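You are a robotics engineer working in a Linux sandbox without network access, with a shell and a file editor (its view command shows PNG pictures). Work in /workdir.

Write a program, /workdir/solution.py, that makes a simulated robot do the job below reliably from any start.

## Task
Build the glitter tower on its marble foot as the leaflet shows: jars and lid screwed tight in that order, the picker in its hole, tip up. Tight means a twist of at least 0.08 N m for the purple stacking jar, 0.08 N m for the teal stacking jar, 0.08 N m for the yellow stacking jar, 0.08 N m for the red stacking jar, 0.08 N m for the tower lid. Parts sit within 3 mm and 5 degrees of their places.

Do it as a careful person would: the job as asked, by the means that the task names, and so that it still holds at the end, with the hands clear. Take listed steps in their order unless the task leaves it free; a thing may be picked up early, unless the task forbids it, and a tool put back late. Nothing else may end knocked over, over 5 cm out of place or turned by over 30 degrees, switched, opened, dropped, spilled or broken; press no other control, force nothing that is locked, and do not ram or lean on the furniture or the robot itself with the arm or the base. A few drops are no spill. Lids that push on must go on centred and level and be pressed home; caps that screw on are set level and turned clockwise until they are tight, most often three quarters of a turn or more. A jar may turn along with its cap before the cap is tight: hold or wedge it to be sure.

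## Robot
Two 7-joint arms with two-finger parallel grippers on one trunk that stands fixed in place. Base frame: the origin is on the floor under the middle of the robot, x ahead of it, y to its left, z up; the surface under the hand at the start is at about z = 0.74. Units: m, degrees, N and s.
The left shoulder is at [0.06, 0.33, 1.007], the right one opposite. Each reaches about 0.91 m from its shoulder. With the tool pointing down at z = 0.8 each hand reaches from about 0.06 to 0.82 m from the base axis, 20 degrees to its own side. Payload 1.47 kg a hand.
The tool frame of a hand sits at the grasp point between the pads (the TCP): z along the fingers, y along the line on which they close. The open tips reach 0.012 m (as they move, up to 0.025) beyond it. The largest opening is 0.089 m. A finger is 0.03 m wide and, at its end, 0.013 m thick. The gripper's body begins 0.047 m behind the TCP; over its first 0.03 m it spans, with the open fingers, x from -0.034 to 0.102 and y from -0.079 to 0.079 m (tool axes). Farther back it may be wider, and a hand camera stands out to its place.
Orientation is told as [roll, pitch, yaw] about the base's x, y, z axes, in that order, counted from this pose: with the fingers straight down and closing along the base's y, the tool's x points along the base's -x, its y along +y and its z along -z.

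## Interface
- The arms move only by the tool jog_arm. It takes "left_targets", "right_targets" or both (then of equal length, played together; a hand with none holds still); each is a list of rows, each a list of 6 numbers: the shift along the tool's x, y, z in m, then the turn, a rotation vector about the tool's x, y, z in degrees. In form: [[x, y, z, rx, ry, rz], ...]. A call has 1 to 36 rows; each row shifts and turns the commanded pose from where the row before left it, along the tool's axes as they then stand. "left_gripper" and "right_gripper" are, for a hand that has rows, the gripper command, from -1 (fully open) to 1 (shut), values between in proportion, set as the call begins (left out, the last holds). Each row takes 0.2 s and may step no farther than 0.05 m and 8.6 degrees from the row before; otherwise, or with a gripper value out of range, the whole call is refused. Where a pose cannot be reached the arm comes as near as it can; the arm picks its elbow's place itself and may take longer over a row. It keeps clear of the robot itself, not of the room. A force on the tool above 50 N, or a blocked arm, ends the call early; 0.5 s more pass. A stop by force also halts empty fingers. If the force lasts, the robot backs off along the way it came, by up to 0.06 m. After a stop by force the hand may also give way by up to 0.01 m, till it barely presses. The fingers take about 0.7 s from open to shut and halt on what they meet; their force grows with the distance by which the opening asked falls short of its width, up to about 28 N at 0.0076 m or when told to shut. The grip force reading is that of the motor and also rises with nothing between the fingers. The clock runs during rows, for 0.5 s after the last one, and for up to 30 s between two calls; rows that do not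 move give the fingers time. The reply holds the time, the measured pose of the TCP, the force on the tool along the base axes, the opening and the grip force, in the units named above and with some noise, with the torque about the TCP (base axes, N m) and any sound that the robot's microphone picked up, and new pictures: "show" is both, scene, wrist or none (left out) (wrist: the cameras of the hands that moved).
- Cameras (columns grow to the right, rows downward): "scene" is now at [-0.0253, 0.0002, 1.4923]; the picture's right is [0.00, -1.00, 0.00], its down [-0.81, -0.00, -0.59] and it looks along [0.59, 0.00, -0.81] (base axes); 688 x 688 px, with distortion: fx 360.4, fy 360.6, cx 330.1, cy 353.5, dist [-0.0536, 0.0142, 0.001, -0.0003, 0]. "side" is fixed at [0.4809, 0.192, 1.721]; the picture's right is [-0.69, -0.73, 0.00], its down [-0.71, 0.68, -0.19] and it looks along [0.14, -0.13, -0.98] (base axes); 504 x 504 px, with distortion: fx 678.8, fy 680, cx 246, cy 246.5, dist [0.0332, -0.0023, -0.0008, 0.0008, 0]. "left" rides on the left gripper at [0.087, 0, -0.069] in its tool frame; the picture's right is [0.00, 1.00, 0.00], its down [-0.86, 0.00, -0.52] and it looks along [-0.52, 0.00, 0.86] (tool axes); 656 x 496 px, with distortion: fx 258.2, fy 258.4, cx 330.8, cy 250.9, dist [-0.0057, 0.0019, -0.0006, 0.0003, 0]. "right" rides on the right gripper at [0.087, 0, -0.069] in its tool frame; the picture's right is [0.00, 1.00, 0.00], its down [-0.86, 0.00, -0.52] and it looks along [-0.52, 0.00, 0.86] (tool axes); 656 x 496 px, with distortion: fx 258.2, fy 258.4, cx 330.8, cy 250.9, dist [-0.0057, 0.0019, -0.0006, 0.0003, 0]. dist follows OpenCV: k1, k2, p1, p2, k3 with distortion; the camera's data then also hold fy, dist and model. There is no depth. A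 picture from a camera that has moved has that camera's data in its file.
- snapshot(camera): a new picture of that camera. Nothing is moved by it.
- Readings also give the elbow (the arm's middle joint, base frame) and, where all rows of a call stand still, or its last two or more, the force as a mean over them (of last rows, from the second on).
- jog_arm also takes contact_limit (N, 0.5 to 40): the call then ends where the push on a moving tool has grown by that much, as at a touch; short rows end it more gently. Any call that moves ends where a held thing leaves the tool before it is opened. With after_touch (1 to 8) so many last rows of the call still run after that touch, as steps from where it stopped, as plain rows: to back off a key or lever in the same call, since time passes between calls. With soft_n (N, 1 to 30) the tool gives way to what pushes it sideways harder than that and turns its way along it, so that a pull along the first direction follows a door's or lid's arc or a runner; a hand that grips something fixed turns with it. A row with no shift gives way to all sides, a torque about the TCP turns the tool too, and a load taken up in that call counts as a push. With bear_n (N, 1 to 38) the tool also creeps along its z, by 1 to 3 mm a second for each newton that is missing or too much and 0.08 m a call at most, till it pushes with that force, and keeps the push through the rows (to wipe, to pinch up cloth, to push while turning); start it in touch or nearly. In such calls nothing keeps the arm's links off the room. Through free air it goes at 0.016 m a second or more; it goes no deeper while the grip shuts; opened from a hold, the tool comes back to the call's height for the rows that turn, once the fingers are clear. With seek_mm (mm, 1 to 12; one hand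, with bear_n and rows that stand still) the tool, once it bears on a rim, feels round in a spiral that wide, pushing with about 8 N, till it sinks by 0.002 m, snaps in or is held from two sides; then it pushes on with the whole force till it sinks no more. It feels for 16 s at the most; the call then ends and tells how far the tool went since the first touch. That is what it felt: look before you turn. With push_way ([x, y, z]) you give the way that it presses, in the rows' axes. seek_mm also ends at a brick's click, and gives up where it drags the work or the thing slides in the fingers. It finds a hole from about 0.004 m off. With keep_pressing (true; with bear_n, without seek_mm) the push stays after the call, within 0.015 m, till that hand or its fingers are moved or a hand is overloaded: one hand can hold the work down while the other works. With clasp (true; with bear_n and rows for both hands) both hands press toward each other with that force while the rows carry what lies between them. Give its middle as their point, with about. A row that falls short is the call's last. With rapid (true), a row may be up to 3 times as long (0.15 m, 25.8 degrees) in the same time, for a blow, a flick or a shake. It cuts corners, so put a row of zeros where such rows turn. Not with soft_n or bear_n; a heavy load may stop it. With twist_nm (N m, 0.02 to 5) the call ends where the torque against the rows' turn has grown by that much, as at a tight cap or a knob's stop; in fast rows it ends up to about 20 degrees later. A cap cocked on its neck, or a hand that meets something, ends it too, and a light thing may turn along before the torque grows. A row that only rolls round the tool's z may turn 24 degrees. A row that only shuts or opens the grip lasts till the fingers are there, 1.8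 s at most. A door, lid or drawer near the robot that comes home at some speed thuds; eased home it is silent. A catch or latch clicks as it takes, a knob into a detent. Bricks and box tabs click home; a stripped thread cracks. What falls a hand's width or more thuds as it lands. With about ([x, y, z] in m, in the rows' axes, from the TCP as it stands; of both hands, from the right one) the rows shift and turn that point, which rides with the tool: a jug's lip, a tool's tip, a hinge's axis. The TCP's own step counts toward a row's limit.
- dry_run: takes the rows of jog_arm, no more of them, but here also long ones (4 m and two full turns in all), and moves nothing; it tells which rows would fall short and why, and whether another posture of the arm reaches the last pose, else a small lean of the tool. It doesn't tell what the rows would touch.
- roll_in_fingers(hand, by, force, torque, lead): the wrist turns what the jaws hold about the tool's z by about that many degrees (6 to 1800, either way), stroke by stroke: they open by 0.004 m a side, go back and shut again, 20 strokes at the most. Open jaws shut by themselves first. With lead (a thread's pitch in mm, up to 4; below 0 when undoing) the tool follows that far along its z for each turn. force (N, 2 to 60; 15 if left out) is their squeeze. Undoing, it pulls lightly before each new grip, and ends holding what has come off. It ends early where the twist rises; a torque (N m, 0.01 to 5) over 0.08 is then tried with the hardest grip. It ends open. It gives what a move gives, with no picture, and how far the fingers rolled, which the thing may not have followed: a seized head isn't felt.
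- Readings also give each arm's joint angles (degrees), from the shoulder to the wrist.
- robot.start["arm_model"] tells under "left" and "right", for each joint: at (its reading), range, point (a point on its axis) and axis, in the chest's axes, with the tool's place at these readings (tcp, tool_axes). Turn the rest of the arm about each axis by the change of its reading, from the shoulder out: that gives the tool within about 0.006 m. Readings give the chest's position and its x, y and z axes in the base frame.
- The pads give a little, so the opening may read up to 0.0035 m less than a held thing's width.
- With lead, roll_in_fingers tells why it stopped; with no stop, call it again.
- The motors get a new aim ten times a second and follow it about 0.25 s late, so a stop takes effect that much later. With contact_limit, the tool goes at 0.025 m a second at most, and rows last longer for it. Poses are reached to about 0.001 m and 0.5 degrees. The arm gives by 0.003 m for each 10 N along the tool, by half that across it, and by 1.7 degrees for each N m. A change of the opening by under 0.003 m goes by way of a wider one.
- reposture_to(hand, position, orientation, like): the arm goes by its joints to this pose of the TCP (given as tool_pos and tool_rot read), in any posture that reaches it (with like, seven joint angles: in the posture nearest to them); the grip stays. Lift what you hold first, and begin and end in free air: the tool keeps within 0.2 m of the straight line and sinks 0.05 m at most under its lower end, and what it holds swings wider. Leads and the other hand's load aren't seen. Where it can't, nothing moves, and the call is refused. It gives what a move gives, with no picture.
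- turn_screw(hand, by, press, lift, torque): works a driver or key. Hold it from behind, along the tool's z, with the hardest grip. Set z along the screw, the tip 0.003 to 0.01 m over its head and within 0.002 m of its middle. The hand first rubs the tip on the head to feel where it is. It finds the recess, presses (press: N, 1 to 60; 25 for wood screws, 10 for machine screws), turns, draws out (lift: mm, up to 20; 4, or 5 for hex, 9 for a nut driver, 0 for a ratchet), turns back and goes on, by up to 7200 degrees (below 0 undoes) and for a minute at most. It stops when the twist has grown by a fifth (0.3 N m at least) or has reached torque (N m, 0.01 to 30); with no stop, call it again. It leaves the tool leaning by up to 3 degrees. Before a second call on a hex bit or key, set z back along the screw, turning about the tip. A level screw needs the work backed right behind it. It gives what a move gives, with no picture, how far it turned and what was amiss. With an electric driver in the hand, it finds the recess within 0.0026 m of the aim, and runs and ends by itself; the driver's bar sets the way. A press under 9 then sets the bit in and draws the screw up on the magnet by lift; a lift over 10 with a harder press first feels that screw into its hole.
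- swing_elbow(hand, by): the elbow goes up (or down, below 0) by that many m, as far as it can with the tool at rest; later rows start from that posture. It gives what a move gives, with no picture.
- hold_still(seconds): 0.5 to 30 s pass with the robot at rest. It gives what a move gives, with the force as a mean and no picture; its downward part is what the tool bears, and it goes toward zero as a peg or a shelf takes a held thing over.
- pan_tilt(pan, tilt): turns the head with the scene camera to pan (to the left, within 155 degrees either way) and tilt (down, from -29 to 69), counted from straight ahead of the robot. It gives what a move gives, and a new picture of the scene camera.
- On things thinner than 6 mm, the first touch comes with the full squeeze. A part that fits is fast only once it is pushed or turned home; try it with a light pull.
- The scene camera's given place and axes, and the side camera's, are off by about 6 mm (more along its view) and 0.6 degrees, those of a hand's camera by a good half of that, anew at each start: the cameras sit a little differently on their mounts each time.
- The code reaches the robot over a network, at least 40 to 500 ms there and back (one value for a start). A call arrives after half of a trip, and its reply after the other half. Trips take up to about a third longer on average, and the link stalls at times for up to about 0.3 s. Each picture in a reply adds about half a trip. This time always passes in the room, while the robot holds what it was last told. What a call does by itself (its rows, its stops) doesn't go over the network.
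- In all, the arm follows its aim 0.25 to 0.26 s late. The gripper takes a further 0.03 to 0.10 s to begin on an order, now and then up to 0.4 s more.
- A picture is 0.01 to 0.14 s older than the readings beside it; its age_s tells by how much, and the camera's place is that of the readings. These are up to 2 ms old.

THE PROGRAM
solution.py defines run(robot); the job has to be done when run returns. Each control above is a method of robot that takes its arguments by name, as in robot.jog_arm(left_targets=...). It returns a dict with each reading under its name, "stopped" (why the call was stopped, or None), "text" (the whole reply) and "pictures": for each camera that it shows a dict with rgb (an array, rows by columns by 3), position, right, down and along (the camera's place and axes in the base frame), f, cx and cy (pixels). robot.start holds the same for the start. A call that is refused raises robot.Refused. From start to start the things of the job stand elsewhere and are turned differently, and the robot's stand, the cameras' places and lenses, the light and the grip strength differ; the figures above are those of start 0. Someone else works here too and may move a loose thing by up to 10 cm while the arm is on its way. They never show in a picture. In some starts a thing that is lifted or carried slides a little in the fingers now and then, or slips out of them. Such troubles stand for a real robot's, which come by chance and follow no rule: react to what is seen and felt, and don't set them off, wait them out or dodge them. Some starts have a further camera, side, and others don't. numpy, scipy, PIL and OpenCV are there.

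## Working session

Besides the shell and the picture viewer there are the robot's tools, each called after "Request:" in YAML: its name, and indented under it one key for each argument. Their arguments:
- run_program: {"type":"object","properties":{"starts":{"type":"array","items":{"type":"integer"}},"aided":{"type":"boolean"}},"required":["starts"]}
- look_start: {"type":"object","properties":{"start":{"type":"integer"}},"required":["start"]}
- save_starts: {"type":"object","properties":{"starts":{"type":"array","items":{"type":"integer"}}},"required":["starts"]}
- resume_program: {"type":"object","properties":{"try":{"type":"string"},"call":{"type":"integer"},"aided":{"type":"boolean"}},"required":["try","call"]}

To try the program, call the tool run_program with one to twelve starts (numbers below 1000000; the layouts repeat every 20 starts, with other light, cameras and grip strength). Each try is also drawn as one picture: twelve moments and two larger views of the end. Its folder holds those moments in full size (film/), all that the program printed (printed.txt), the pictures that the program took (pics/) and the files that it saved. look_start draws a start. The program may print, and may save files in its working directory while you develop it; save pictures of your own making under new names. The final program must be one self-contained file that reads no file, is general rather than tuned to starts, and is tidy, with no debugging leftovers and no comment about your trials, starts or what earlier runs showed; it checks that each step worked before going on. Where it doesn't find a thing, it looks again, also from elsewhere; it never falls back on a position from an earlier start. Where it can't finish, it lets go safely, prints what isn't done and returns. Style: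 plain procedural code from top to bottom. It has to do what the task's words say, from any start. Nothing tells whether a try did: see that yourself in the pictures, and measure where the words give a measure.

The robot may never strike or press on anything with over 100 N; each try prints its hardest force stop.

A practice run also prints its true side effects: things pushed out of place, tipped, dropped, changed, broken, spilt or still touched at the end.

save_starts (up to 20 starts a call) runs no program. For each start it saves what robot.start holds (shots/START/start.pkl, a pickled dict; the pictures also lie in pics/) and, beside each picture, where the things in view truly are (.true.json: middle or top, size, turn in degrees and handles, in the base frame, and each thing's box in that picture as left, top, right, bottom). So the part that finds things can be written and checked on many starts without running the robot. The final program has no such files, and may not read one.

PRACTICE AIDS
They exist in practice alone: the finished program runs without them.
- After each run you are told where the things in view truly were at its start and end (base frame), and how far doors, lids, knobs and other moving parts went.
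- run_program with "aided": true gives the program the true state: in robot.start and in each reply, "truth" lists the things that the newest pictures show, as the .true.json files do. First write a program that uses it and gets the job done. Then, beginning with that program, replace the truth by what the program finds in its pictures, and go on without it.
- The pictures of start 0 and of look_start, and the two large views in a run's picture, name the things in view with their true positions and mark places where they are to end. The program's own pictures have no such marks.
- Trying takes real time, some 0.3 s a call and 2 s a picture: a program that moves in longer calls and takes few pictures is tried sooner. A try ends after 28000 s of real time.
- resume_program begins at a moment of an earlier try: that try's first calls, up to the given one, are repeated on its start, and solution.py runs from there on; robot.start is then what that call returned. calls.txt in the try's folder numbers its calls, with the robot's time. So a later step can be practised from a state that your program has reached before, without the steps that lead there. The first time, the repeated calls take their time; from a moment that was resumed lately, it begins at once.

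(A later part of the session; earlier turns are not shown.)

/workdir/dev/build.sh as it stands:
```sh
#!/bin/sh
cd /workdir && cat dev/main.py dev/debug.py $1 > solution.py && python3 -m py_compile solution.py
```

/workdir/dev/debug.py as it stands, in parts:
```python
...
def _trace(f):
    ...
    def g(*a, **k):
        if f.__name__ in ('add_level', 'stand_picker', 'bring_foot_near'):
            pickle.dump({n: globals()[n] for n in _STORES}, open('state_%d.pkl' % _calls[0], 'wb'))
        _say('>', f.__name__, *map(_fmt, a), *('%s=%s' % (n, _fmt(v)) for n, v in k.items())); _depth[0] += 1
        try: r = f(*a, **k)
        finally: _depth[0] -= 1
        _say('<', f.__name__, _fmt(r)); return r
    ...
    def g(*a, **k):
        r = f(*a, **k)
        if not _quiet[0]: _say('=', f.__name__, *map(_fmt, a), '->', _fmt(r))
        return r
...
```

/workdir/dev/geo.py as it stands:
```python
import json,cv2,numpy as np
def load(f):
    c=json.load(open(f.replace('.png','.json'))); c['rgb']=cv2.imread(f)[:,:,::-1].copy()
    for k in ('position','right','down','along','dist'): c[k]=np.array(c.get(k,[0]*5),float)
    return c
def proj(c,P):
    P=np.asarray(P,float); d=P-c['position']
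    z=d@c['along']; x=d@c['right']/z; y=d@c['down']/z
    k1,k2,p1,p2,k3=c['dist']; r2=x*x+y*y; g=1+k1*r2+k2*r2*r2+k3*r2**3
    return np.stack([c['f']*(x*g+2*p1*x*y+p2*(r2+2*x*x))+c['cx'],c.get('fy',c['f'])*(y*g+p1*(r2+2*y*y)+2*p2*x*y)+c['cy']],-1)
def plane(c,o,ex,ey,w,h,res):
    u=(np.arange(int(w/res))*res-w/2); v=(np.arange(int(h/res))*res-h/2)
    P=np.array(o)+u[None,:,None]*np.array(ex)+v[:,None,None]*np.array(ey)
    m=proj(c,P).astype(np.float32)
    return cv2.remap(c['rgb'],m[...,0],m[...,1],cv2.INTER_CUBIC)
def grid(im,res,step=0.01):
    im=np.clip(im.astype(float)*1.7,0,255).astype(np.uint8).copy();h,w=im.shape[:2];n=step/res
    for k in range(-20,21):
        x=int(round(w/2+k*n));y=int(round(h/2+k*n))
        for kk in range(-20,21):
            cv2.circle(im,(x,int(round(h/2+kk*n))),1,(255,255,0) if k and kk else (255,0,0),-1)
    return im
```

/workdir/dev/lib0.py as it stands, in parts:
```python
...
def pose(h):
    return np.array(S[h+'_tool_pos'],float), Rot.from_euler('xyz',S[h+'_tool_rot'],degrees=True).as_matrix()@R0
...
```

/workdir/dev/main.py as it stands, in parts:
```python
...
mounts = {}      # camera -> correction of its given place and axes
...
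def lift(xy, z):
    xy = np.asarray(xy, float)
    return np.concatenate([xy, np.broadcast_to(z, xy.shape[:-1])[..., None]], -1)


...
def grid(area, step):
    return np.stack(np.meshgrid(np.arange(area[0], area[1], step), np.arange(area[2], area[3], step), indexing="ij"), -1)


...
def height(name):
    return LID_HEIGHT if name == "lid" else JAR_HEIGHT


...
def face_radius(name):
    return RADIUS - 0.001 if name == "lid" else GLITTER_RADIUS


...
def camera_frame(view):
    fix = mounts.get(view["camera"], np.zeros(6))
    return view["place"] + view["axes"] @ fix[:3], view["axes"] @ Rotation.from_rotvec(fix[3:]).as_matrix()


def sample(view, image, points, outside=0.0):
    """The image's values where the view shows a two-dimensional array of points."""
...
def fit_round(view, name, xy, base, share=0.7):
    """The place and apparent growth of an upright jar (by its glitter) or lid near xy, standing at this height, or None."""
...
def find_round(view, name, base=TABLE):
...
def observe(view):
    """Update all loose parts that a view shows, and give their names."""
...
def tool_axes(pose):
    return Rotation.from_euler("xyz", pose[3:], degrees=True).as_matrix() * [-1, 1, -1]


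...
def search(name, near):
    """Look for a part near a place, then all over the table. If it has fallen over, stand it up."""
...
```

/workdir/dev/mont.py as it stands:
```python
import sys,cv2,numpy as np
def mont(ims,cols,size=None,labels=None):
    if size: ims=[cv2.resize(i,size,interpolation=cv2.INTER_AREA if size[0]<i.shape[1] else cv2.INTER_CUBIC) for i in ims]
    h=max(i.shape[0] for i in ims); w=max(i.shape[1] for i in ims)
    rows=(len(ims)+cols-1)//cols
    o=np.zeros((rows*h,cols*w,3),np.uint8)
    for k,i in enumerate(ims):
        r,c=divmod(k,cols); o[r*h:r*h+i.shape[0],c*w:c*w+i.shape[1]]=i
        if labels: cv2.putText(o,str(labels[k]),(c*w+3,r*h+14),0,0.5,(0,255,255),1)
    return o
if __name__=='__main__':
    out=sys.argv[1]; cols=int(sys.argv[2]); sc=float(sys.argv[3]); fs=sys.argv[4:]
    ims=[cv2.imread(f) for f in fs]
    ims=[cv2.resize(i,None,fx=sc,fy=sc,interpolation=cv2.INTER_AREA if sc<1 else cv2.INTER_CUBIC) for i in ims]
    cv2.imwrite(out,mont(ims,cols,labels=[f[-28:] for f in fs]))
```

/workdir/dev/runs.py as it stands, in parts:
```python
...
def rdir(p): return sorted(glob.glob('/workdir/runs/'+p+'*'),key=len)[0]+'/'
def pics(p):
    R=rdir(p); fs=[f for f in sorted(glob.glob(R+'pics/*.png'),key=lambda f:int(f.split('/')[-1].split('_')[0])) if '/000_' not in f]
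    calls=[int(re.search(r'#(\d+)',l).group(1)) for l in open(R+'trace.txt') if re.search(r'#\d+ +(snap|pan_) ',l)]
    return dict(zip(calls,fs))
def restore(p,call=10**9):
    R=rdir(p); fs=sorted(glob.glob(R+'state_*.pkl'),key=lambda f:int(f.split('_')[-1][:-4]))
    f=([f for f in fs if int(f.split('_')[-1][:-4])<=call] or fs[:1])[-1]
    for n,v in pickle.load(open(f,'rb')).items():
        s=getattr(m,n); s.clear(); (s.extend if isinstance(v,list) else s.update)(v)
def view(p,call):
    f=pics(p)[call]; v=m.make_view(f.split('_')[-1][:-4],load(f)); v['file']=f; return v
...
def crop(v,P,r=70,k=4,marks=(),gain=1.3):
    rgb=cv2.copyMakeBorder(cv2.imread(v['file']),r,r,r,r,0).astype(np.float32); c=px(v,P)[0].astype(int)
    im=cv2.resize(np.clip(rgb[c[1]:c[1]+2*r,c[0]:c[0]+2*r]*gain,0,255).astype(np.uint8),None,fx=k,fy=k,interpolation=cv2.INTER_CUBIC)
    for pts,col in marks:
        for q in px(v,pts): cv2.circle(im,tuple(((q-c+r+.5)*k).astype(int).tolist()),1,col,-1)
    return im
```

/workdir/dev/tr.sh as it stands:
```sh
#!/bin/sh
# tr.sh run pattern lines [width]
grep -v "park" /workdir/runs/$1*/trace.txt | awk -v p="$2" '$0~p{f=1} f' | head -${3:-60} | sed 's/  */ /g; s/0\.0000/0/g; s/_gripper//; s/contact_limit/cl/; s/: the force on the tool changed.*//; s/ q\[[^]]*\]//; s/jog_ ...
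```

```bash
cd /workdir/dev; cat > t19.py <<'E'
from runs import *
ims=[]
for p,call,name in [('024_start6',290,'lid'),('024_start1',114,'purple'),('024_start1',151,'teal'),('024_start3',96,'purple')]:
    restore(p,call); v=view(p,call)
    L=open(rdir(p)+'trace.txt').read().split('\n')
    l=[x for x in L if '#%d '%call in x and 'fit_round {..} '+name in x]
    print(*[x.strip()[:150] for x in l],sep='\n')
    b=np.array(list(map(float,re.search(r'\[(.*?)\]',l[0]).group(1).split())))
    j=[x for x in L if '#%d '%(call-1) in x and 'jog_' in x][0]; print(j[:150])
    print('cam',v['place'].round(4), json.load(open(v['file'][:-3]+'json')).get('age_s'))
    f=m.fit_round(v,name,b,b[2],0.55); top=b[2]+m.height(name)-.0005
    marks=[(m.lift(b[:2]+m.CIRCLE*m.face_radius(name),top),(0,255,0))]
    if f: marks.append((m.lift(f[0][:2]+m.CIRCLE*(m.face_radius(name)+f[1]),top),(0,0,255)))
    ims.append(crop(v,m.lift(b[:2],top),75,3,marks))
cv2.imwrite('../v/a.png',np.vstack([np.hstack(ims[:2]),np.hstack(ims[2:])]))
E
python3 t19.py
```

```text
556.6 #290     = fit_round {..} lid [0.6375 0.0532 0.9397] 0.9397 0.5500 -> ([0.6367 0.0542 -0.0000],-0.0001)
 554.3 #289     jog_ l n6 [0.6375,0.0533,0.9682] r[-0.1,-0.3,-75.7] F[0.4,0.2,0.3] T[0.01,0.02,-0.02] w0.0397 g27.3 q[32,36,-9,67,6,77,127] 
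cam [0.6159 0.138  1.0356] 0.039
182.6 #114     = fit_round {..} purple [0.6508 0.2882 0.8341] 0.8341 0.5500 -> ([0.6485 0.2909 0.0000],0.0001)
 181.0 #113     jog_ l n5 [0.6515,0.2872,0.8636] r[0.0,0.0,-54.2] F[0.5,-0.7,-0.4] T[0.04,0.02,0.0] w0.039 g28.1 q[38,37,-43,93,28,61,113] 
cam [0.6006 0.3579 0.9314] 0.032
244.6 #151     = fit_round {..} teal [0.6530 0.2878 0.8604] 0.8604 0.5500 -> ([0.6523 0.2889 0.0000],0.0002)
 242.2 #150     jog_ l n9 [0.6532,0.2877,0.889] r[-0.1,-0.2,-54.1] F[1.3,0.7,0.0] T[0.01,0.01,-0.01] w0.0399 g27.8 q[34,34,-38,92,23,63,116] 
cam [0.6021 0.3588 0.9563] 0.035
168.2 #96     = fit_round {..} purple [0.5730 0.0131 0.8348] 0.8348 0.5500 -> ([0.5731 0.0114 0.0000],0.0012)
 164.9 #95     jog_ l n13 [0.573,0.0127,0.8635] r[0.1,0.0,-81.6] F[0.4,0.2,-0.7] T[0.01,-0.01,-0.03] w0.0395 g21.0 q[60,37,-36,91,24,60,116] 
cam [0.5599 0.0986 0.9314] 0.04
```

View /workdir/v/a.png

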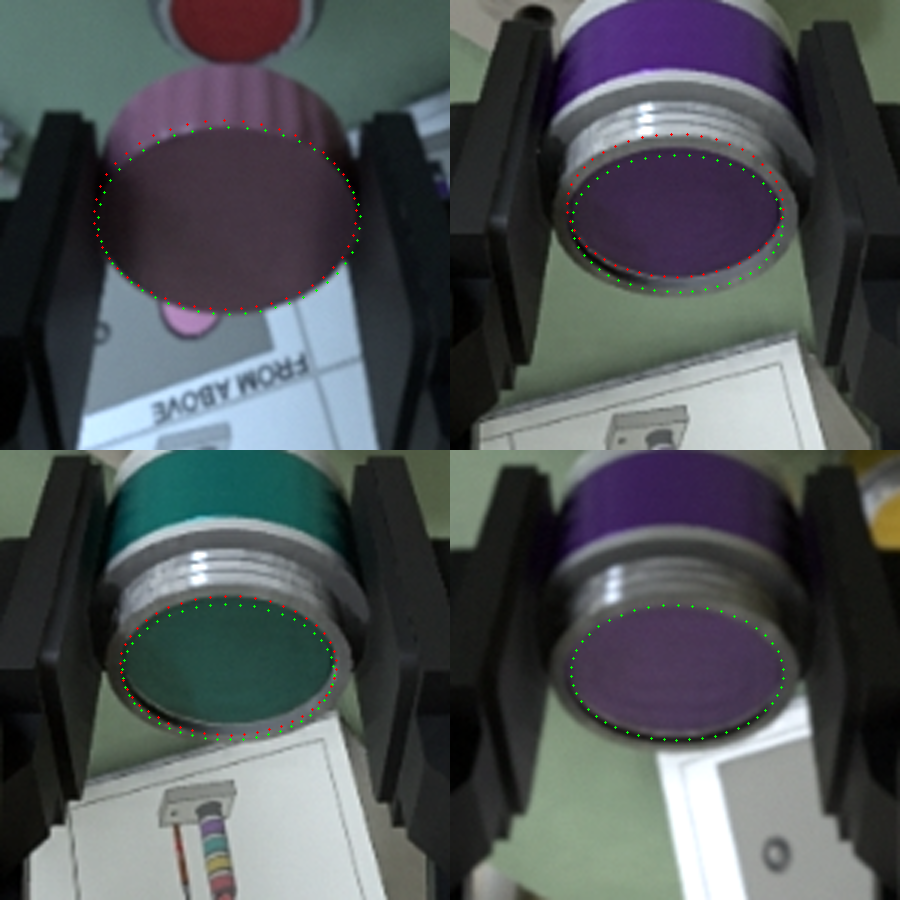

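```bash
cd /workdir; cat > dev/offs3.py <<'E'
import re,sys,glob,numpy as np
from scipy.spatial.transform import Rotation as Ro
D={}
for p in sys.argv[1:]:
  for f in sorted(glob.glob('/workdir/runs/'+p+'/trace.txt')):
    run=f.split('/')[-2][4:]; T={}; ctx=None; shut=False
    for l in open(f):
        a=re.search(r'TRUE (?:tower )?(\w+).*?(\[.*?\]) (\S+) (\S+)',l)
        if a: T[a.group(1)]=(np.array(eval(a.group(2))),a.group(3))
        b=re.search(r'jog_ l n\d+ (\[.*?\]) r(\[.*?\]).* g([\d.]+)',l)
        if b: pos,rot,shut=np.array(eval(b.group(1))),eval(b.group(2)),float(b.group(3))>5
        c=re.search(r'> (take left|take right|set_on|check_top|search) ?(\w*)',l)
        if c: ctx=c.group(1); cur=c.group(2)
        m=re.search(r'#(\d+).*= fit_round \{\.\.\} (\w+) .* -> \(\[(\S+) (\S+)',l)
        if m and ctx in('take left','set_on') and abs(rot[1])<2 and m.group(2) in T and T[m.group(2)][1]=='0':
            R=Ro.from_euler('xyz',rot,degrees=True).as_matrix()*[-1,1,-1]
            e=(np.r_[float(m.group(3)),float(m.group(4)),0]-T[m.group(2)][0]*[1,1,0])@R*1000
            kind=('post' if shut else 'pre') if ctx=='take left' else ('hand' if m.group(2)==cur else 'axis')
            D.setdefault((run,kind+('L' if m.group(2)=='lid' else '')),[]).append(e[:2])
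runs=sorted({r for r,k in D})
for r in runs:
    print(r.ljust(8),' '.join('%s %4.1f±%.1f'%(k,np.mean(D[r,k],0)[0],np.std(D[r,k],0)[0]) for k in ('pre','post','axis','preL','postL') if (r,k) in D),' y:',' '.join('%4.1f'%np.mean(D[r,k],0)[1] for k in ('pre','axis','preL') if (r,k) in D))
E
python3 dev/offs3.py '024_*'  '020_*' | head -30
```

```text
start1   pre -0.1±0.3 post  0.3±0.4 axis  0.9±0.3 preL  1.1±0.0 postL  1.7±0.0  y: -0.1 -0.4 -0.0
start10  pre -0.2±0.4 post -0.3±0.5 axis -0.2±0.4 preL  1.3±0.3 postL  1.4±0.4  y:  0.2 -0.2  0.0
start11  pre -0.3±0.2 post -0.8±0.3 axis -0.5±0.3 preL  1.3±0.0 postL  1.2±0.0  y: -0.0  0.2  0.1
start12  pre -0.6±0.0 post -1.5±0.0  y:  0.2
start13  pre -0.2±0.4 post  0.2±0.5 axis  0.5±0.4 preL  1.0±0.0 postL  1.0±0.0  y: -0.1 -0.4 -0.3
start3   pre  0.2±0.4 post  0.4±0.4 axis -0.5±0.2 preL  1.2±0.0 postL  1.9±0.0  y:  0.1  0.1  0.1
start4   pre -0.4±0.2 post -0.9±0.3 axis  0.0±0.3 preL  1.2±0.0 postL  1.5±0.0  y:  0.1 -0.0  0.0
start5   pre  0.6±0.4 post  0.9±0.4 axis -0.1±0.3 preL  2.0±0.0 postL  2.6±0.0  y: -0.4  0.4 -0.4
start6   pre -0.4±0.3 post -0.8±0.6 axis -0.4±0.3 preL  0.3±0.4 postL  0.1±0.1  y:  0.3 -0.7  0.1
start7   pre  0.7±0.3 post  0.7±0.2 axis -0.3±0.3 preL  1.8±0.2 postL  1.4±0.3  y: -0.2  0.5  0.0
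start8   pre -0.1±0.1 post -0.5±0.4 axis -0.2±0.1 preL  1.4±0.0 postL  1.0±0.0  y:  0.3 -0.4  0.3
start9   pre  0.1±0.2 post  0.3±0.4 axis -0.7±0.3 preL  1.2±0.0 postL  1.1±0.0  y:  0.2  0.2  0.3
```

```bash
cd /workdir; cat > dev/offs4.py <<'E'
import re,sys,glob,numpy as np
from scipy.spatial.transform import Rotation as Ro
n=0
for p in sys.argv[1:]:
  for f in sorted(glob.glob('/workdir/runs/'+p+'/trace.txt')):
    run=f.split('/')[-2]; T={}; ref=None; pend=None
    for l in open(f):
        a=re.search(r'TRUE (?:tower )?(\w+).*?(\[.*?\]) (\S+) (\S+)',l)
        if a: T[a.group(1)]=(np.array(eval(a.group(2))),a.group(3))
        b=re.search(r'jog_ l n\d+ (\[.*?\]) r(\[.*?\]).* w([\d.]+) g([\d.]+)',l)
        if b: pos,rot,w=np.array(eval(b.group(1))),eval(b.group(2)),float(b.group(3))
        c=re.search(r'> set_on (\w+)',l)
        R=Ro.from_euler('xyz',rot,degrees=True).as_matrix()*[-1,1,-1] if 'pos' in dir() else None
        if c and c.group(1) in T: ref=(T[c.group(1)][0]-pos)@R*1000; cur=c.group(1)
        m=re.search(r'#(\d+).*= fit_round \{\.\.\} (\w+) ',l)
        if m and ref is not None and m.group(2)==cur and w>0.03:
            d=(T[cur][0]-pos)@R*1000-ref; ref=None; n+=1
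            if np.abs(d).max()>1.4 or T[cur][1]!='0': print(run,m.group(1),cur,d.round(1),'tilt',T[cur][1])
print(n)
E
python3 dev/offs4.py '024_*'  '020_*' '01[2-9]_*'| head -40
```

```text
024_start10 159 purple [-0.1 -0.5 -0.6] tilt 1
024_start10 338 lid [ 0.3 -0.   0. ] tilt 180
024_start10 399 lid [ 0.2 -0.1 -0.3] tilt 180
024_start10 489 lid [-0.7 -0.4 -0.6] tilt 180
024_start10 551 lid [0.4 0.3 0.1] tilt 179
024_start10 698 lid [-1.1  1.  35.5] tilt 0
024_start10 715 lid [-2.  -0.6 36.1] tilt 0
024_start10 732 lid [-0.4 -0.1 36.3] tilt 0
024_start10 749 lid [ 0.3 -0.1 35.5] tilt 0
024_start11 116 teal [-0.8 -0.9  0.2] tilt 1
024_start11 153 yellow [-3.3 -0.2  0. ] tilt 0
024_start13 244 lid [-0.5 -0.2 -0.3] tilt 1
024_start3 184 yellow [ -5.7  -2.4 191.3] tilt 0
024_start3 236 red [-0.1 -0.3  3.8] tilt 0
024_start4 135 purple [-0.7 -0.6 -0.6] tilt 1
024_start5 240 red [ 143.3 -117.6  185.3] tilt 90
024_start6 121 purple [-0.1 -0.5 -4.4] tilt 0
024_start7 101 purple [ 0.1 -0.7 -0.5] tilt 1
020_start11 86 purple [-0.7  0.3  4.5] tilt 0
020_start3 65 black [-0.5  0.2 35.2] tilt 0
020_start5 138 teal [ 0.  -1.1 10.8] tilt 0
020_start6 137 teal [-0.3 -0.4  3.6] tilt 0
020_start6 174 yellow [-1.1 -0.5 36.8] tilt 0
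020_start6 190 yellow [ 2.4 -0.2 34.4] tilt 0
020_start7 139 yellow [-0.3 -0.7 34.1] tilt 0
020_start8 168 red [0.9 0.3 0.3] tilt 1
019_start2 166 red [ 0.2 -0.4 -0.5] tilt 1
120
```

```bash
cd /workdir/dev; grep -n "FLIP\|find_fallen\|> tumble\|TRUE black\|TRUE tower lid" ../runs/024_start8/trace.txt | cut -c1-150 | head -24; grep -n "FLIP\|find_fallen\|> tumble\|TRUE teal" ../runs/024_start9/trace.txt | cut -c1-150 | head -20;  grep -n "FLIP\|find_fallen\|> tumble\|TRUE tower lid" ../runs/024_start10/trace.txt | cut -c1-150 | head -12; grep -n "FLIP\|find_fallen\|> tumble\|TRUE tower lid" ../runs/024_start7/trace.txt | cut -c1-150 | head -14; sh tr.sh 024_start12 "set_on black" 22 200
```

```text
16:  15.9 #6      TRUE black stacking jar [0.657, 0.19, 0.756] 0 51.0
22:  15.9 #6      TRUE tower lid [0.649, 0.015, 0.747] 0 -124.0
152:  77.3 #33 FLIP black 1
153:  77.3 #33 > tumble black [0.6571 0.1902 0.7560] [0.9737 -0.2280 0.0000]
171: 101.4 #42 FLIPPED black 1
180: 122.8 #47      TRUE black stacking jar [0.586, 0.217, 0.76] 90 53.0
209: 131.1 #53   = find_fallen ({..},{..},{..}) black -> ([0.2344 -0.2020 0.7603],[0.3321 0.9293 -0.1616])
241: 150.3 #62   = find_fallen ({..},{..},{..}) black -> ([0.3980 -0.2769 0.7588],[0.0574 0.2557 -0.9650])
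273: 169.9 #72   = find_fallen ({..},{..},{..}) black -> ([0.2256 -0.2543 0.7617],[-0.9932 0.0496 0.1052])
307: 188.6 #82   = find_fallen ({..},{..},{..}) black -> ([0.3958 0.1367 0.7782],[0.2235 -0.1669 0.9603])
338: 208.5 #91   = find_fallen ({..},{..},{..}) black -> ([0.2084 -0.0936 0.7649],[-0.1931 0.3877 0.9013])
369: 228.1 #100   = find_fallen ({..},{..},{..}) black -> ([0.4387 0.2546 0.7806],[-0.0156 0.1656 -0.9861])
399: 245.7 #108   = find_fallen ({..},{..},{..}) black -> ([0.1984 0.2973 0.7768],[0.2745 -0.1406 0.9513])
430: 266.9 #118   = find_fallen ({..},{..},{..}) black -> ([0.1578 0.6398 0.7639],[-0.1320 0.8208 -0.5558])
456: 284.8 #127   = find_fallen ({..},{..},{..}) black -> ([0.4446 0.5600 0.7822],[0.8204 -0.4783 0.3134])
486: 302.5 #135   = find_fallen ({..},{..},{..}) black -> ([0.3452 0.4690 0.7775],[-0.3742 -0.3396 -0.8630])
516: 317.8 #143   = find_fallen ({..},{..},{..}) black -> ([0.1621 0.3504 0.7581],[0.2228 0.0091 0.9748])
553: 344.8 #155   = find_fallen ({..},{..},{..}) black -> ([0.3682 0.5807 0.7589],[0.2552 -0.1094 0.9607])
583: 364.2 #165   = find_fallen ({..},{..},{..}) black -> ([0.1886 0.4306 0.7904],[0.7568 0.6498 -0.0711])
612: 380.2 #173   = find_fallen ({..},{..},{..}) black -> ([0.4885 0.4962 0.7807],[-0.9592 -0.2796 -0.0412])
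20:  14.9 #7      TRUE teal stacking jar [0.664, 0.165, 0.756] 0 -61.0
156:  61.6 #34 FLIP teal 2
157:  61.6 #34 > tumble teal [0.6642 0.1645 0.7560] [0.9645 -0.2642 0.0000]
180:  88.4 #46    TRUE teal stacking jar [0.671, 0.249, 0.756] 180 -139.0
191:  94.3 #52 = find_fallen ({..},{..},{..}) teal -> None
192:  94.3 #52 FLIPPED teal 2
208: 101.6 #60   = find_fallen ({..},{..},{..}) teal -> None
229: 110.3 #68   = find_fallen ({..},{..},{..}) teal -> ([0.6711 0.2496 0.7548],[0.0073 0.0404 -0.9992])
245: 119.8 #76   = find_fallen ({..},{..},{..}) teal -> None
260: 127.5 #84   = find_fallen ({..},{..},{..}) teal -> None
278: 139.5 #93   = find_fallen ({..},{..},{..}) teal -> ([0.6708 0.2495 0.7548],[-0.0148 -0.0366 -0.9992])
294: 150.6 #101   = find_fallen ({..},{..},{..}) teal -> None
311: 159.4 #109   = find_fallen ({..},{..},{..}) teal -> ([0.6710 0.2494 0.7548],[0.0336 -0.0223 -0.9992])
327: 168.9 #117   = find_fallen ({..},{..},{..}) teal -> None
344: 177.6 #125   = find_fallen ({..},{..},{..}) teal -> ([0.6711 0.2486 0.7546],[-0.0308 0.0042 -0.9995])
361: 191.7 #134   = find_fallen ({..},{..},{..}) teal -> None
23:  16.1 #7      TRUE tower lid [0.716, 0.273, 0.747] 0 -138.0
143:  65.8 #34 FLIP lid 1
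144:  65.8 #34 > tumble lid [0.7163 0.2717 0.7470] [0.9961 -0.0885 0.0000]
166:  90.8 #47 FLIPPED lid 1
175: 105.5 #52      TRUE tower lid [0.526, 0.236, 0.747] 180 -54.0
200: 118.5 #62 FLIP red 1
201: 118.5 #62 > tumble red [0.6198 0.2893 0.7560] [0.9974 -0.0725 0.0000]
221: 143.3 #73 FLIPPED red 1
244: 156.4 #82   = find_fallen ({..},{..},{..}) red -> ([0.7209 0.2829 0.7601],[-0.9822 0.1183 -0.1459])
245: 156.4 #82   > tumble red [0.7209 0.2829 0.7601] [-0.9822 0.1183 -0.1459]
764: 573.0 #338        TRUE tower lid [0.672, 0.16, 0.946] 180 77.0
861: 706.8 #395        TRUE tower lid [0.542, 0.177, 0.747] 180 -79.0
22:  14.5 #6      TRUE tower lid [0.765, 0.25, 0.747] 0 -7.0
171:  60.5 #33 FLIP lid 2
172:  60.5 #33 > tumble lid [0.7668 0.2498 0.7470] [0.9936 -0.1128 0.0000]
199:  97.9 #49    TRUE tower lid [0.739, 0.34, 0.747] 0 -47.0
211: 103.5 #55 = find_fallen ({..},{..},{..}) lid -> ([0.7396 0.3408 0.7501],[0.1210 0.2195 0.9681])
212: 103.5 #55 FLIPPED lid 2
640: 406.0 #257        TRUE tower lid [0.639, 0.128, 0.947] 0 68.0
686: 448.1 #281        TRUE tower lid [0.638, 0.129, 0.891] 0 -124.0
 148.4 #83 > set_on black [-0.0007 0 0.0346]
 148.4 #84 l n3 [0.7067,0.1141,0.8502] r[0.1,0.2,156.5] F[-0.5,0.4,-0.6] w0.0401 g27.5 
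 150.0 #85 l n6 [0.6776,0.2639,0.8504] r[-0.2,-0.1,173.8] F[0.0,-0.3,-1.9] w0.0401 g28.1 
 151.9 #86 l n1 [0.678,0.2626,0.8466] r[-0.3,-0.1,173.7] F[0.2,-0.8,0.9] w0.0401 g27.4 
 152.8 #87 snap {'camera': 'left'}
 152.8 #87 TRUE black stacking jar [0.679, 0.263, 0.828] 0 147.0
 152.8 #87 = fit_round {..} black [0.6772 0.2629 0.8120] 0.8120 0.5500 -> ([0.6775 0.2620 0],0.0005)
 152.8 #87 = offset_in_hand {..} black [-0.0007 0 0.0346] -> [-0.0004 0.0008 0.0346]
 152.8 #87 = fit_foot {..} [0.6640 0.2680 3] 0.0090 -> [0.6553 0.2699 3]
 152.8 #87 = find_axis {..} -> True
 152.8 #88 l n4 [0.6794,0.266,0.8149] r[0.4,0.7,174.2] F[-3.0,1.0,17.6] w0.0158 g27.8 
 155.7 #89 snap {'camera': 'left'}
 155.7 #89 TRUE black stacking jar [0.679, 0.26, 0.775] 23 135.0
 155.7 #89 = fit_foot {..} [0.6553 0.2699 3] -> [0.6589 0.2688 3]
 155.7 #90 l n2 [0.6751,0.2623,0.8225] r[-0.1,0.2,173.7] F[-0.1,0.0,2.0] w0.0002 g22.8 !! stopped in row 2 (left hand): the held thing left the tool; the commanded pose is now the measured one
 157.2 #90 < set_on False
 157.2 #90 > put_aside left black 0
 157.2 #90 > put_down left 0
 157.2 #91 l n3 [0.674,0.2631,0.821] r[-0.1,-0.2,173.7] F[-0.6,0.1,-0.9] w0.058 g0.1 {'left': -0.3}
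 158.9 #92 l n2 [0.6747,0.2621,0.852] r[-0.2,0.3,173.7] F[0.0,0.4,-0.4] w0.058 g0.0 
 159.9 #92 < put_down [0.6752 0.2623]
 159.9 #92 > search black [0.6752 0.2623]
```

```bash
cd /workdir/dev; cat > t19.py <<'E'
from runs import *
ims=[]
def near(p,c): 
    P=pics(p); return min(P,key=lambda k:abs(k-c))
for p,call,P,r in [('024_start10',52,(.526,.236,.75),40),('024_start10',332,(.526,.236,.75),80),('024_start7',55,(.739,.34,.75),40),('024_start8',50,(.586,.217,.76),40),('024_start9',49,(.671,.249,.76),40),('024_start1',325,(.648,.225,.79),120)]:
    c=near(p,call); restore(p,c); v=view(p,c); print(c,v['place'].round(3))
    ims.append(cv2.resize(crop(v,np.array(P),r,1),(320,320),interpolation=cv2.INTER_CUBIC))
cv2.imwrite('../v/a.png',np.vstack([np.hstack(ims[:3]),np.hstack(ims[3:])]))
E
python3 t19.py; sh tr.sh 024_start1 "< insert_picker" 8 200
```

```text
52 [0.502 0.158 1.028]
331 [0.61  0.211 0.869]
55 [0.679 0.426 1.027]
/workdir/runs/024_start1/trace.txt: 538.8 #321 < insert_picker True
/workdir/runs/024_start1/trace.txt: 538.8 #322 l n4 [0.6475,0.2245,0.8284] r[-0.3,0.0,86.2] F[2.3,0.0,1.0] w0.0087 g27.7 {'bear_n': 1}
/workdir/runs/024_start1/trace.txt: 540.2 #323 l n3 [0.6477,0.2243,0.8274] r[0.2,0.1,86.2] F[0.4,-0.2,0.3] w0.0295 g0.0 {'left': 0.33}
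/workdir/runs/024_start1/trace.txt: 541.6 #324 l n4 [0.6467,0.2238,0.93] r[0.2,0.1,86.2] F[0.4,0.4,-0.9] w0.0295 g0.0 
/workdir/runs/024_start1/trace.txt: 543.0 #325 snap {'camera': 'left'}
/workdir/runs/024_start1/trace.txt: 543.0 #325 TRUE gem picker [0.648, 0.225, 0.802] 0 -94.0
/workdir/runs/024_start1/trace.txt: 543.0 #325 = picker_stands -> False
/workdir/runs/024_start1/trace.txt: 543.0 #325 > search picker [0.6467 0.2238 0.9300 0.2000 0.1000 86]Traceback (most recent call last):
  File "/workdir/dev/t19.py", line 6, in <module>
    c=near(p,call); restore(p,c); v=view(p,c); print(c,v['place'].round(3))
                    ~~~~~~~^^^^^
  File "/workdir/dev/runs.py", line 13, in restore
    f=([f for f in fs if int(f.split('_')[-1][:-4])<=call] or fs[:1])[-1]
      ~~~~~~~~~~~~~~~~~~~~~~~~~~~~~~~~~~~~~~~~~~~~~~~~~~~~~~~~~~~~~~~^^^^
IndexError: list index out of range
```

View /workdir/v/a.png

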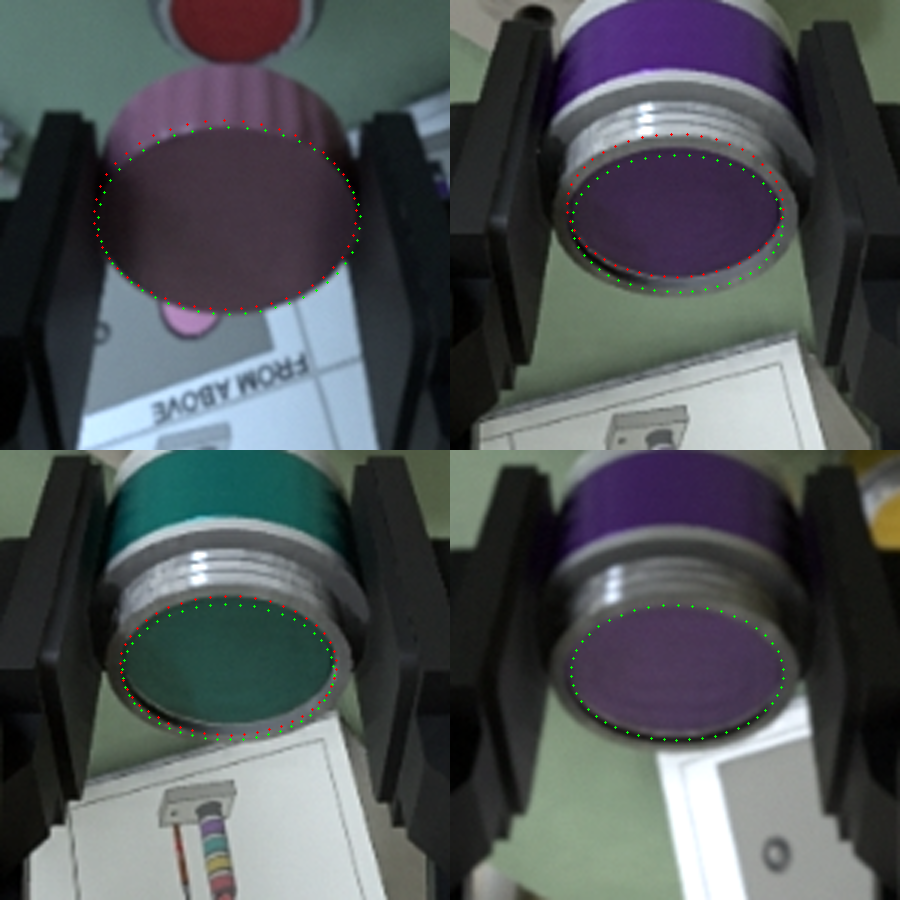

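```bash
cd /workdir/dev; python3 - <<'E'
s=open('runs.py').read()
s=s.replace("    f=([f for f","""    if not fs:
        for n in ('parts','built','aims','mounts','table_rgb','maps'): getattr(m,n).clear()
        l=[x for x in open(R+'trace.txt') if '= mounts' in x][0]
        m.mounts.update({k:np.r_[np.array(v[:3])/1000,np.radians(v[3:])] for k,v in eval(l.split('= mounts')[1]).items()})
        for c in sorted(pics(p))[:9]: m.observe(view(p,c))
        return
    f=([f for f""")
open('runs.py','w').write(s)
d=open('debug.py').read()
d=d.replace("('add_level', 'stand_picker', 'bring_foot_near')","('add_level', 'stand_picker', 'bring_foot_near', 'search')")
open('debug.py','w').write(d)
E
python3 t19.py
```

```text
52 [0.502 0.158 1.028]
331 [0.61  0.211 0.869]
55 [0.679 0.426 1.027]
50 [0.675 0.192 1.027]
49 [0.798 0.225 1.028]
325 [0.641 0.138 0.998]
```

View /workdir/v/a.png

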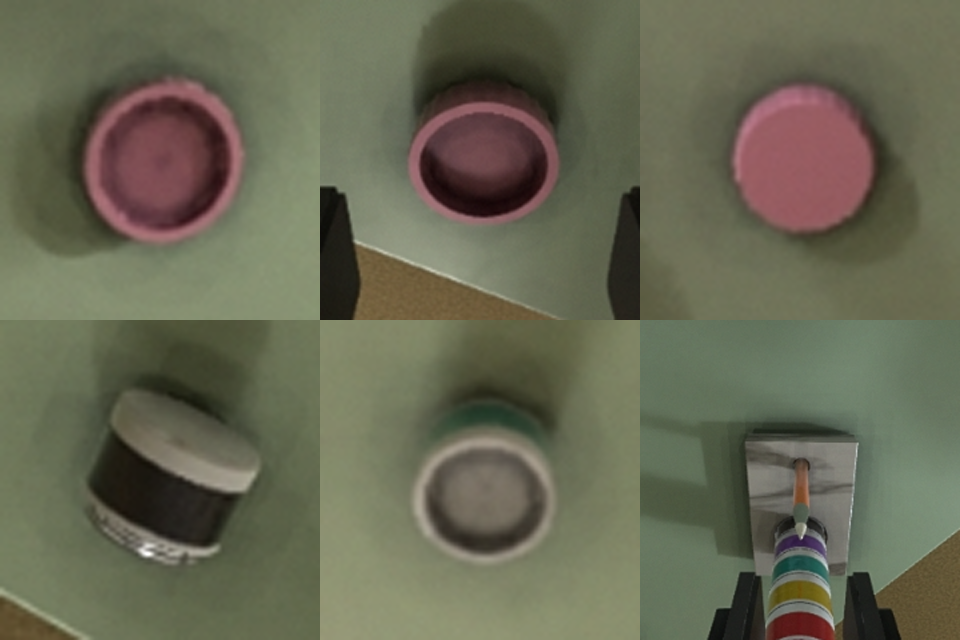

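```bash
cd /workdir/dev; cat > t19.py <<'E'
from runs import *
np.set_printoptions(precision=2,suppress=True,linewidth=200)
for p in ['024_start1','024_start3','024_start4','024_start5','024_start7','024_start11','024_start13']:
    L=open(rdir(p)+'trace.txt').read().split('\n')
    i=[k for k,x in enumerate(L) if '= picker_stands' in x][0]; c=int(re.search(r'#(\d+)',L[i]).group(1))
    t=[x for x in L[:i] if 'TRUE gem picker' in x][-1]; P=np.array(eval(re.search(r'\[.*?\]',t).group(0)))
    restore(p,c); v=view(p,c)
    pts=m.lift(np.tile(P[:2],(1,6,1)),m.FOOT_TOP+np.linspace(.01,.06,6)[None])
    print(p,m.sample(v,v['hue'],pts)[0].round(),m.sample(v,v['saturation'],pts)[0])
for p,calls in [('024_start10',range(0,420)),('024_start7',range(0,270)),('024_start1',range(0,270)),('024_start5',range(0,330))]:
    restore(p); out=[]
    for c in pics(p):
        if c not in calls: continue
        v=view(p,c); pl=m.find_round(v,'lid')
        if pl is None: continue
        l=m.sample(v,v['colour'],m.lift(pl[:2]+m.CIRCLE*np.array([.0135,.018])[:,None,None],m.TABLE+.0135))[...,2]
        out.append('%d:%.2f'%(c,np.percentile(l[1]-l[0],60)))
    print(p,*out[::2])
E
python3 t19.py
```

```text
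024_start1 [-29. -28. -28. -42. -46. -59.] [0.34 0.38 0.44 0.65 0.72 0.27]
024_start3 [-34. -35. -35. -41. -46. -46.] [0.41 0.47 0.54 0.64 0.76 0.45]
024_start4 [-32. -32. -36. -45. -49. -53.] [0.43 0.48 0.58 0.74 0.86 0.34]
024_start5 [-31. -28. -34. -44. -51. -78.] [0.33 0.39 0.46 0.65 0.8  0.17]
024_start7 [-29. -30. -32. -44. -50. -88.] [0.3  0.35 0.41 0.6  0.77 0.16]
024_start11 [-33. -36. -38. -48. -51. -62.] [0.4  0.49 0.57 0.75 0.86 0.24]
024_start13 [-33. -35. -35. -44. -48. -53.] [0.37 0.46 0.53 0.69 0.85 0.37]
024_start10 4:-0.02 21:-0.00 27:-0.01 34:-0.01 55:0.92 79:0.84 98:0.97 125:1.31 325:1.27 331:1.59 392:1.24
024_start7 20:-0.01 26:-0.00 33:-0.02 52:-0.02 57:-0.01 63:-0.03 94:-0.00 248:-0.00
024_start1 4:-0.01 13:0.01 21:-0.01 27:-0.04 52:-0.02 114:-0.01 151:-0.01 190:-0.01 219:-0.01 224:0.00 253:-0.02 259:-0.01
024_start5 7:-0.01 24:0.00 38:-0.03 63:-0.02 68:-0.01 88:0.00 108:0.01 146:0.00 186:0.00 237:-0.03 289:0.00 317:-0.01
```

```bash
cd /workdir; sh dev/tr.sh 024_start9 "FLIP teal" 24 170 | cut -d: -f2- | grep -v TRUE; sh dev/tr.sh 024_start10 "> tumble red .0.72" 28 170 | cut -d: -f2- | grep -v "TRUE [^r]"
```

```text
 61.6 #34 FLIP teal 2
 61.6 #34 > tumble teal [0.6642 0.1645 0.7560] [0.9645 -0.2642 0]
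 -0.48}
 5}
 1.0}
 69.2 #37 > put_down left 60
 69.2 #37 = free_pose left 60 left 0.0700 -> [0.7000 0.2400 0.7680 0 60 167]
 69.2 #38 l n3 [0.6647,0.1659,0.8505] r[-0.1,-9.9,159.7] F[-1.0,-0.7,-0.8] w0.0397 g27.4 
 71.1 #39 l n14 [0.6999,0.2403,0.8506] r[0.2,60.2,167.4] F[0.4,0.0,-0.1] w0.0397 g26.8 
 74.5 #40 l n2 [0.699,0.2399,0.7955] r[0.3,60.2,167.4] F[-0.2,0.5,-1.1] w0.0397 g27.2 
 3} !! stopped in row 16 (left hand)
 -0.3}
 80.8 #43 l n1 [0.675,0.2452,0.7847] r[0.2,60.2,167.4] F[0.5,-0.4,0.1] w0.0572 g0.0 
 81.6 #43 < put_down [0.7125 0.2371]
 81.6 #43 < tumble [0.7125 0.2371]
 81.6 #44 l n3 [0.6738,0.2449,0.8517] r[0.2,60.2,167.4] F[0.4,-0.1,0.7] w0.0572 g0.1 
 -1.0}
 'left'}
 88.4 #47 l n6 [0.7121,0.2372,0.9586] r[0.2,-0.1,172.0] F[-0.5,0.7,-1.1] w0.0888 g0.0 
 -1.0}
 'left'}
 91.2 #50 l n7 [0.712,0.2367,0.96] r[-0.1,0.0,-67.7] F[0.2,0.2,0.0] w0.0888 g0.0 
 -1.0}
 156.4 #82 > tumble red [0.7209 0.2829 0.7601] [-0.9822 0.1183 -0.1459]
 156.4 #83 l n7 [0.7179,0.2887,0.9606] r[0.1,0.2,171.3] F[-0.2,0.3,-0.3] w0.0884 g0.0 
 -0.48}
 162.5 #85 l n2 [0.7168,0.2838,0.8147] r[-0.3,40.1,171.1] F[1.2,0.6,0.1] w0.0658 g0.0 
 5}
 1.0}
 168.3 #87 > put_down left -30
 168.3 #87 = free_pose left -30 left 0.0700 -> [0.7100 0.2850 0.7563 0 -30 311]
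 168.3 #88 l n3 [0.7166,0.2844,0.8499] r[-0.3,40.1,170.6] F[0.4,-0.5,0.3] w0.0398 g28.2 
 171.7 #89 l n36 [0.7105,0.2848,0.8491] r[-0.3,-23.0,-26.2] F[0.3,0.5,0.0] w0.0398 g27.9 
 row 3 (row 3: joint
 180.9 #91 repo l n0 [0.7101,0.2853,0.8499] r[0.0,-29.9,-49.2] F[-0.1,0.5,-0.3] w0.0398 g28.0 
 187.3 #92 l n2 [0.7103,0.2826,0.7933] r[0.0,-29.9,-48.7] F[-0.8,-0.3,-0.4] w0.0398 g28.0 
 3} !! stopped in row 16 (left hand)
 -0.3}
 194.0 #95 l n2 [0.6989,0.2955,0.7953] r[0.0,-29.9,-48.6] F[0.1,0.0,-0.5] w0.0583 g0.1 
 195.1 #95 < put_down [0.7151 0.2781]
 195.1 #95 < tumble [0.7151 0.2781]
 195.1 #96 l n2 [0.7014,0.2957,0.8494] r[0.0,-29.9,-48.7] F[-0.1,0.2,-1.3] w0.0583 g0.0 
 -1.0}
 'left'}
 198.2 #98 TRUE red stacking jar [0.717, 0.275, 0.756] 0 -128.0
 198.2 #99 l n6 [0.7146,0.2804,0.9595] r[0.0,0.1,175.4] F[0.4,-0.3,-0.2] w0.0889 g0.0 
 -1.0}
 'left'}
 201.2 #102 l n7 [0.7158,0.2801,0.9596] r[-0.3,0.1,55.5] F[-0.3,0.1,-1.0] w0.0889 g0.1 
 -1.0}
 'left'}
```

```bash
cd /workdir/dev; cat > t20.py <<'E'
from runs import *
from scipy.spatial.transform import Rotation as Ro
def strip(view,name,held,margin):
    rows=np.arange(-0.022-margin,0.022+margin,0.0002)
    place,axes=m.camera_frame(view)
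    return rows
def prof(v,pose,name,hz):
    R=m.tool_axes(pose); mid=np.array([0,0,hz-m.height(name)/2])
    g=m.grid((-0.036,0.036,-0.008,0.008),0.0002)
    P=mid+g[...,:1]*np.array([0.7,0,0.7])+g[...,1:]*np.array([0,1,0])
    return m.sample(v,v['colour'],pose[:3]+P@R.T).mean(1)
out=[]
for f in sorted(glob.glob('/workdir/runs/024_*/trace.txt')+glob.glob('/workdir/runs/020_*/trace.txt')):
    run=f.split('/')[-2]; T={}; ref=None
    try: restore(run)
    except Exception: continue
    last=None
    for l in open(f):
        a=re.search(r'TRUE (?:tower )?(\w+).*?(\[.*?\]) (\S+) (\S+)',l)
        if a: T[a.group(1)]=np.array(eval(a.group(2)))
        b=re.search(r'jog_ l n\d+ (\[.*?\]) r(\[.*?\]).* w([\d.]+) g([\d.]+)',l)
        if b: pose=np.r_[eval(b.group(1)),eval(b.group(2))]; w=float(b.group(3))
        s=re.search(r'#(\d+) +snap',l)
        if s: last=int(s.group(1))
        c=re.search(r'> set_on (\w+) \[(.*?)\]',l)
        if c and c.group(1) in T: cur=c.group(1); hz=float(c.group(2).split()[2]); ref=((T[cur]-pose[:3])@m.tool_axes(pose)*1000,last,pose)
        k=re.search(r'#(\d+).*= fit_round \{\.\.\} (\w+) ',l)
        if k and ref is not None and k.group(2)==cur and w>0.03:
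            d=(T[cur]-pose[:3])@m.tool_axes(pose)*1000-ref[0]
            A=prof(view(run,ref[1]),ref[2],cur,hz); B=prof(view(run,last),pose,cur,hz); ref=None
            out.append((run,last,cur,d,A,B))
pickle.dump(out,open('/tmp/prof.pkl','wb'))
E
python3 t20.py; cat > t21.py <<'E'
import pickle,cv2,numpy as np
out=pickle.load(open('/tmp/prof.pkl','rb'))
for mode in ('raw','grad'):
  res=[]
  for run,c,name,d,A,B in out:
    if mode=='grad': A,B=(np.linalg.norm(np.gradient(cv2.GaussianBlur(X,(1,0),sigmaX=0.1,sigmaY=2),axis=0),axis=1)[:,None] for X in (A,B))
    h=80 if name=='lid' else 60
    r=cv2.matchTemplate(B[:,None].astype(np.float32),A[h:-h,None].astype(np.float32),cv2.TM_CCOEFF_NORMED)[:,0]
    res.append(((r.argmax()-h)*0.2,r.max(),run,c,name,d.round(1)))
  print(mode,len(res),'median abs',np.median([abs(r[0]) for r in res]))
  for r in res:
    if abs(r[0])>0.7 or (1.6<np.abs(r[5]).max()<20): print('  %.1f %.2f'%r[:2],*r[2:])
E
python3 t21.py
```

```text
raw 108 median abs 0.6000000000000001
  2.0 0.32 020_start1 90 purple [-0.1  1.   1.1]
  13.2 0.55 020_start10 208 lid [-0.   0.2 -0.1]
  2.8 0.00 020_start11 86 purple [-0.7  0.3  4.5]
  -5.2 0.85 020_start3 65 black [-0.5  0.2 35.2]
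  -0.8 0.76 020_start5 107 purple [ 0.3 -0.3  0.4]
  7.2 0.70 020_start5 138 teal [ 0.  -1.1 10.8]
  -0.8 0.73 020_start6 106 purple [-1.2 -0.4 -1.2]
  2.0 0.80 020_start6 137 teal [-0.3 -0.4  3.6]
  -4.4 0.68 020_start6 174 yellow [-1.1 -0.5 36.8]
  -4.0 0.64 020_start6 190 yellow [ 2.4 -0.2 34.4]
  -16.0 0.68 020_start6 254 lid [-0.   0.9  0.1]
  -0.8 0.30 020_start7 74 purple [0.7 0.4 0.2]
  -0.8 0.88 020_start7 102 teal [-0.4  0.1  0.1]
  -6.6 0.57 020_start7 139 yellow [-0.3 -0.7 34.1]
  -0.8 0.72 020_start7 175 red [-0.5 -0.4 -0.5]
  -15.0 0.60 020_start7 204 lid [-0.2  0.6  0.1]
  -0.8 0.92 020_start8 77 purple [-0.  -0.1 -0.9]
  -0.8 0.90 020_start8 140 yellow [-0.1  0.2 -1. ]
  7.8 0.41 020_start8 197 lid [ 0.2  0.2 -0.4]
  -1.0 0.82 020_start9 142 teal [-0.7  0.3 -0.8]
  -0.8 0.95 020_start9 170 yellow [-0.1  0.7  0.3]
  -16.0 0.61 020_start9 231 lid [0.1 0.4 0.1]
  0.8 0.36 024_start1 114 purple [0.1 0.6 0.1]
  0.8 0.95 024_start1 151 teal [ 0.1 -1.1  0.4]
  -16.0 0.51 024_start1 266 lid [ 0.7 -0.1  0.1]
  -0.8 0.61 024_start10 338 lid [ 0.3 -0.   0. ]
  -0.8 0.78 024_start10 399 lid [ 0.2 -0.1 -0.3]
  16.0 0.80 024_start10 698 lid [-1.1  1.  35.5]
  16.0 0.80 024_start10 715 lid [-2.  -0.6 36.1]
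  16.0 0.72 024_start10 732 lid [-0.4 -0.1 36.3]
  16.0 0.76 024_start10 749 lid [ 0.3 -0.1 35.5]
  -0.8 0.25 024_start11 79 purple [-0.1  0.2 -0.4]
  -1.0 0.72 024_start11 116 teal [-0.8 -0.9  0.2]
  -2.6 0.89 024_start11 153 yellow [-3.3 -0.2  0. ]
  -16.0 0.71 024_start11 234 lid [-0.   0.6  0.1]
  1.2 0.88 024_start13 130 teal [ 1.1 -1.3  0.7]
  -16.0 0.59 024_start13 244 lid [-0.5 -0.2 -0.3]
  -0.8 0.83 024_start3 135 teal [ 1.  -0.1  0.3]
  -8.8 0.38 024_start3 184 yellow [ -5.7  -2.4 191.3]
  2.0 0.87 024_start3 236 red [-0.1 -0.3  3.8]
  -16.0 0.63 024_start3 275 lid [-0.1 -0.2  0.4]
  -16.0 0.64 024_start4 289 lid [0.8 0.1 0.5]
  -0.8 0.80 024_start5 186 yellow [-0.  -0.5 -0.3]
  8.2 0.04 024_start5 240 red [ 143.3 -117.6  185.3]
  -16.0 0.52 024_start5 326 lid [-0.2 -0.1  0.2]
  -2.8 0.73 024_start6 121 purple [-0.1 -0.5 -4.4]
  -16.0 0.69 024_start6 290 lid [-0.1  0.2 -0.3]
  -1.4 0.29 024_start7 101 purple [ 0.1 -0.7 -0.5]
  -16.0 0.55 024_start7 257 lid [-0.7  0.3 -0.1]
grad 108 median abs 0.6000000000000001
  1.8 0.78 020_start1 90 purple [-0.1  1.   1.1]
  2.8 0.80 020_start11 86 purple [-0.7  0.3  4.5]
  -5.4 0.56 020_start3 65 black [-0.5  0.2 35.2]
  7.2 0.54 020_start5 138 teal [ 0.  -1.1 10.8]
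  -1.0 0.84 020_start6 106 purple [-1.2 -0.4 -1.2]
  2.2 0.92 020_start6 137 teal [-0.3 -0.4  3.6]
  -4.6 0.47 020_start6 174 yellow [-1.1 -0.5 36.8]
  -4.6 0.63 020_start6 190 yellow [ 2.4 -0.2 34.4]
  -0.8 0.88 020_start7 74 purple [0.7 0.4 0.2]
  -0.8 0.92 020_start7 102 teal [-0.4  0.1  0.1]
  -7.2 0.40 020_start7 139 yellow [-0.3 -0.7 34.1]
  -0.8 0.91 020_start7 175 red [-0.5 -0.4 -0.5]
  -0.8 0.93 020_start9 142 teal [-0.7  0.3 -0.8]
  -0.8 0.95 020_start9 170 yellow [-0.1  0.7  0.3]
  0.8 0.80 024_start1 114 purple [0.1 0.6 0.1]
  0.8 0.93 024_start1 151 teal [ 0.1 -1.1  0.4]
  4.8 0.65 024_start1 266 lid [ 0.7 -0.1  0.1]
  -2.0 0.73 024_start10 338 lid [ 0.3 -0.   0. ]
  -0.8 0.82 024_start10 399 lid [ 0.2 -0.1 -0.3]
  -6.0 0.50 024_start10 698 lid [-1.1  1.  35.5]
  -5.8 0.48 024_start10 715 lid [-2.  -0.6 36.1]
  -5.2 0.46 024_start10 732 lid [-0.4 -0.1 36.3]
  15.6 0.46 024_start10 749 lid [ 0.3 -0.1 35.5]
  -0.8 0.95 024_start11 116 teal [-0.8 -0.9  0.2]
  -2.6 0.85 024_start11 153 yellow [-3.3 -0.2  0. ]
  1.2 0.89 024_start13 130 teal [ 1.1 -1.3  0.7]
  -0.8 0.88 024_start3 135 teal [ 1.  -0.1  0.3]
  -10.6 0.23 024_start3 184 yellow [ -5.7  -2.4 191.3]
  2.0 0.92 024_start3 236 red [-0.1 -0.3  3.8]
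  4.2 0.75 024_start3 275 lid [-0.1 -0.2  0.4]
  -0.8 0.83 024_start5 186 yellow [-0.  -0.5 -0.3]
  10.8 0.37 024_start5 240 red [ 143.3 -117.6  185.3]
  -2.8 0.77 024_start6 121 purple [-0.1 -0.5 -4.4]
  1.0 0.62 024_start6 290 lid [-0.1  0.2 -0.3]
  -1.2 0.88 024_start7 101 purple [ 0.1 -0.7 -0.5]
  -0.8 0.70 024_start7 257 lid [-0.7  0.3 -0.1]
```

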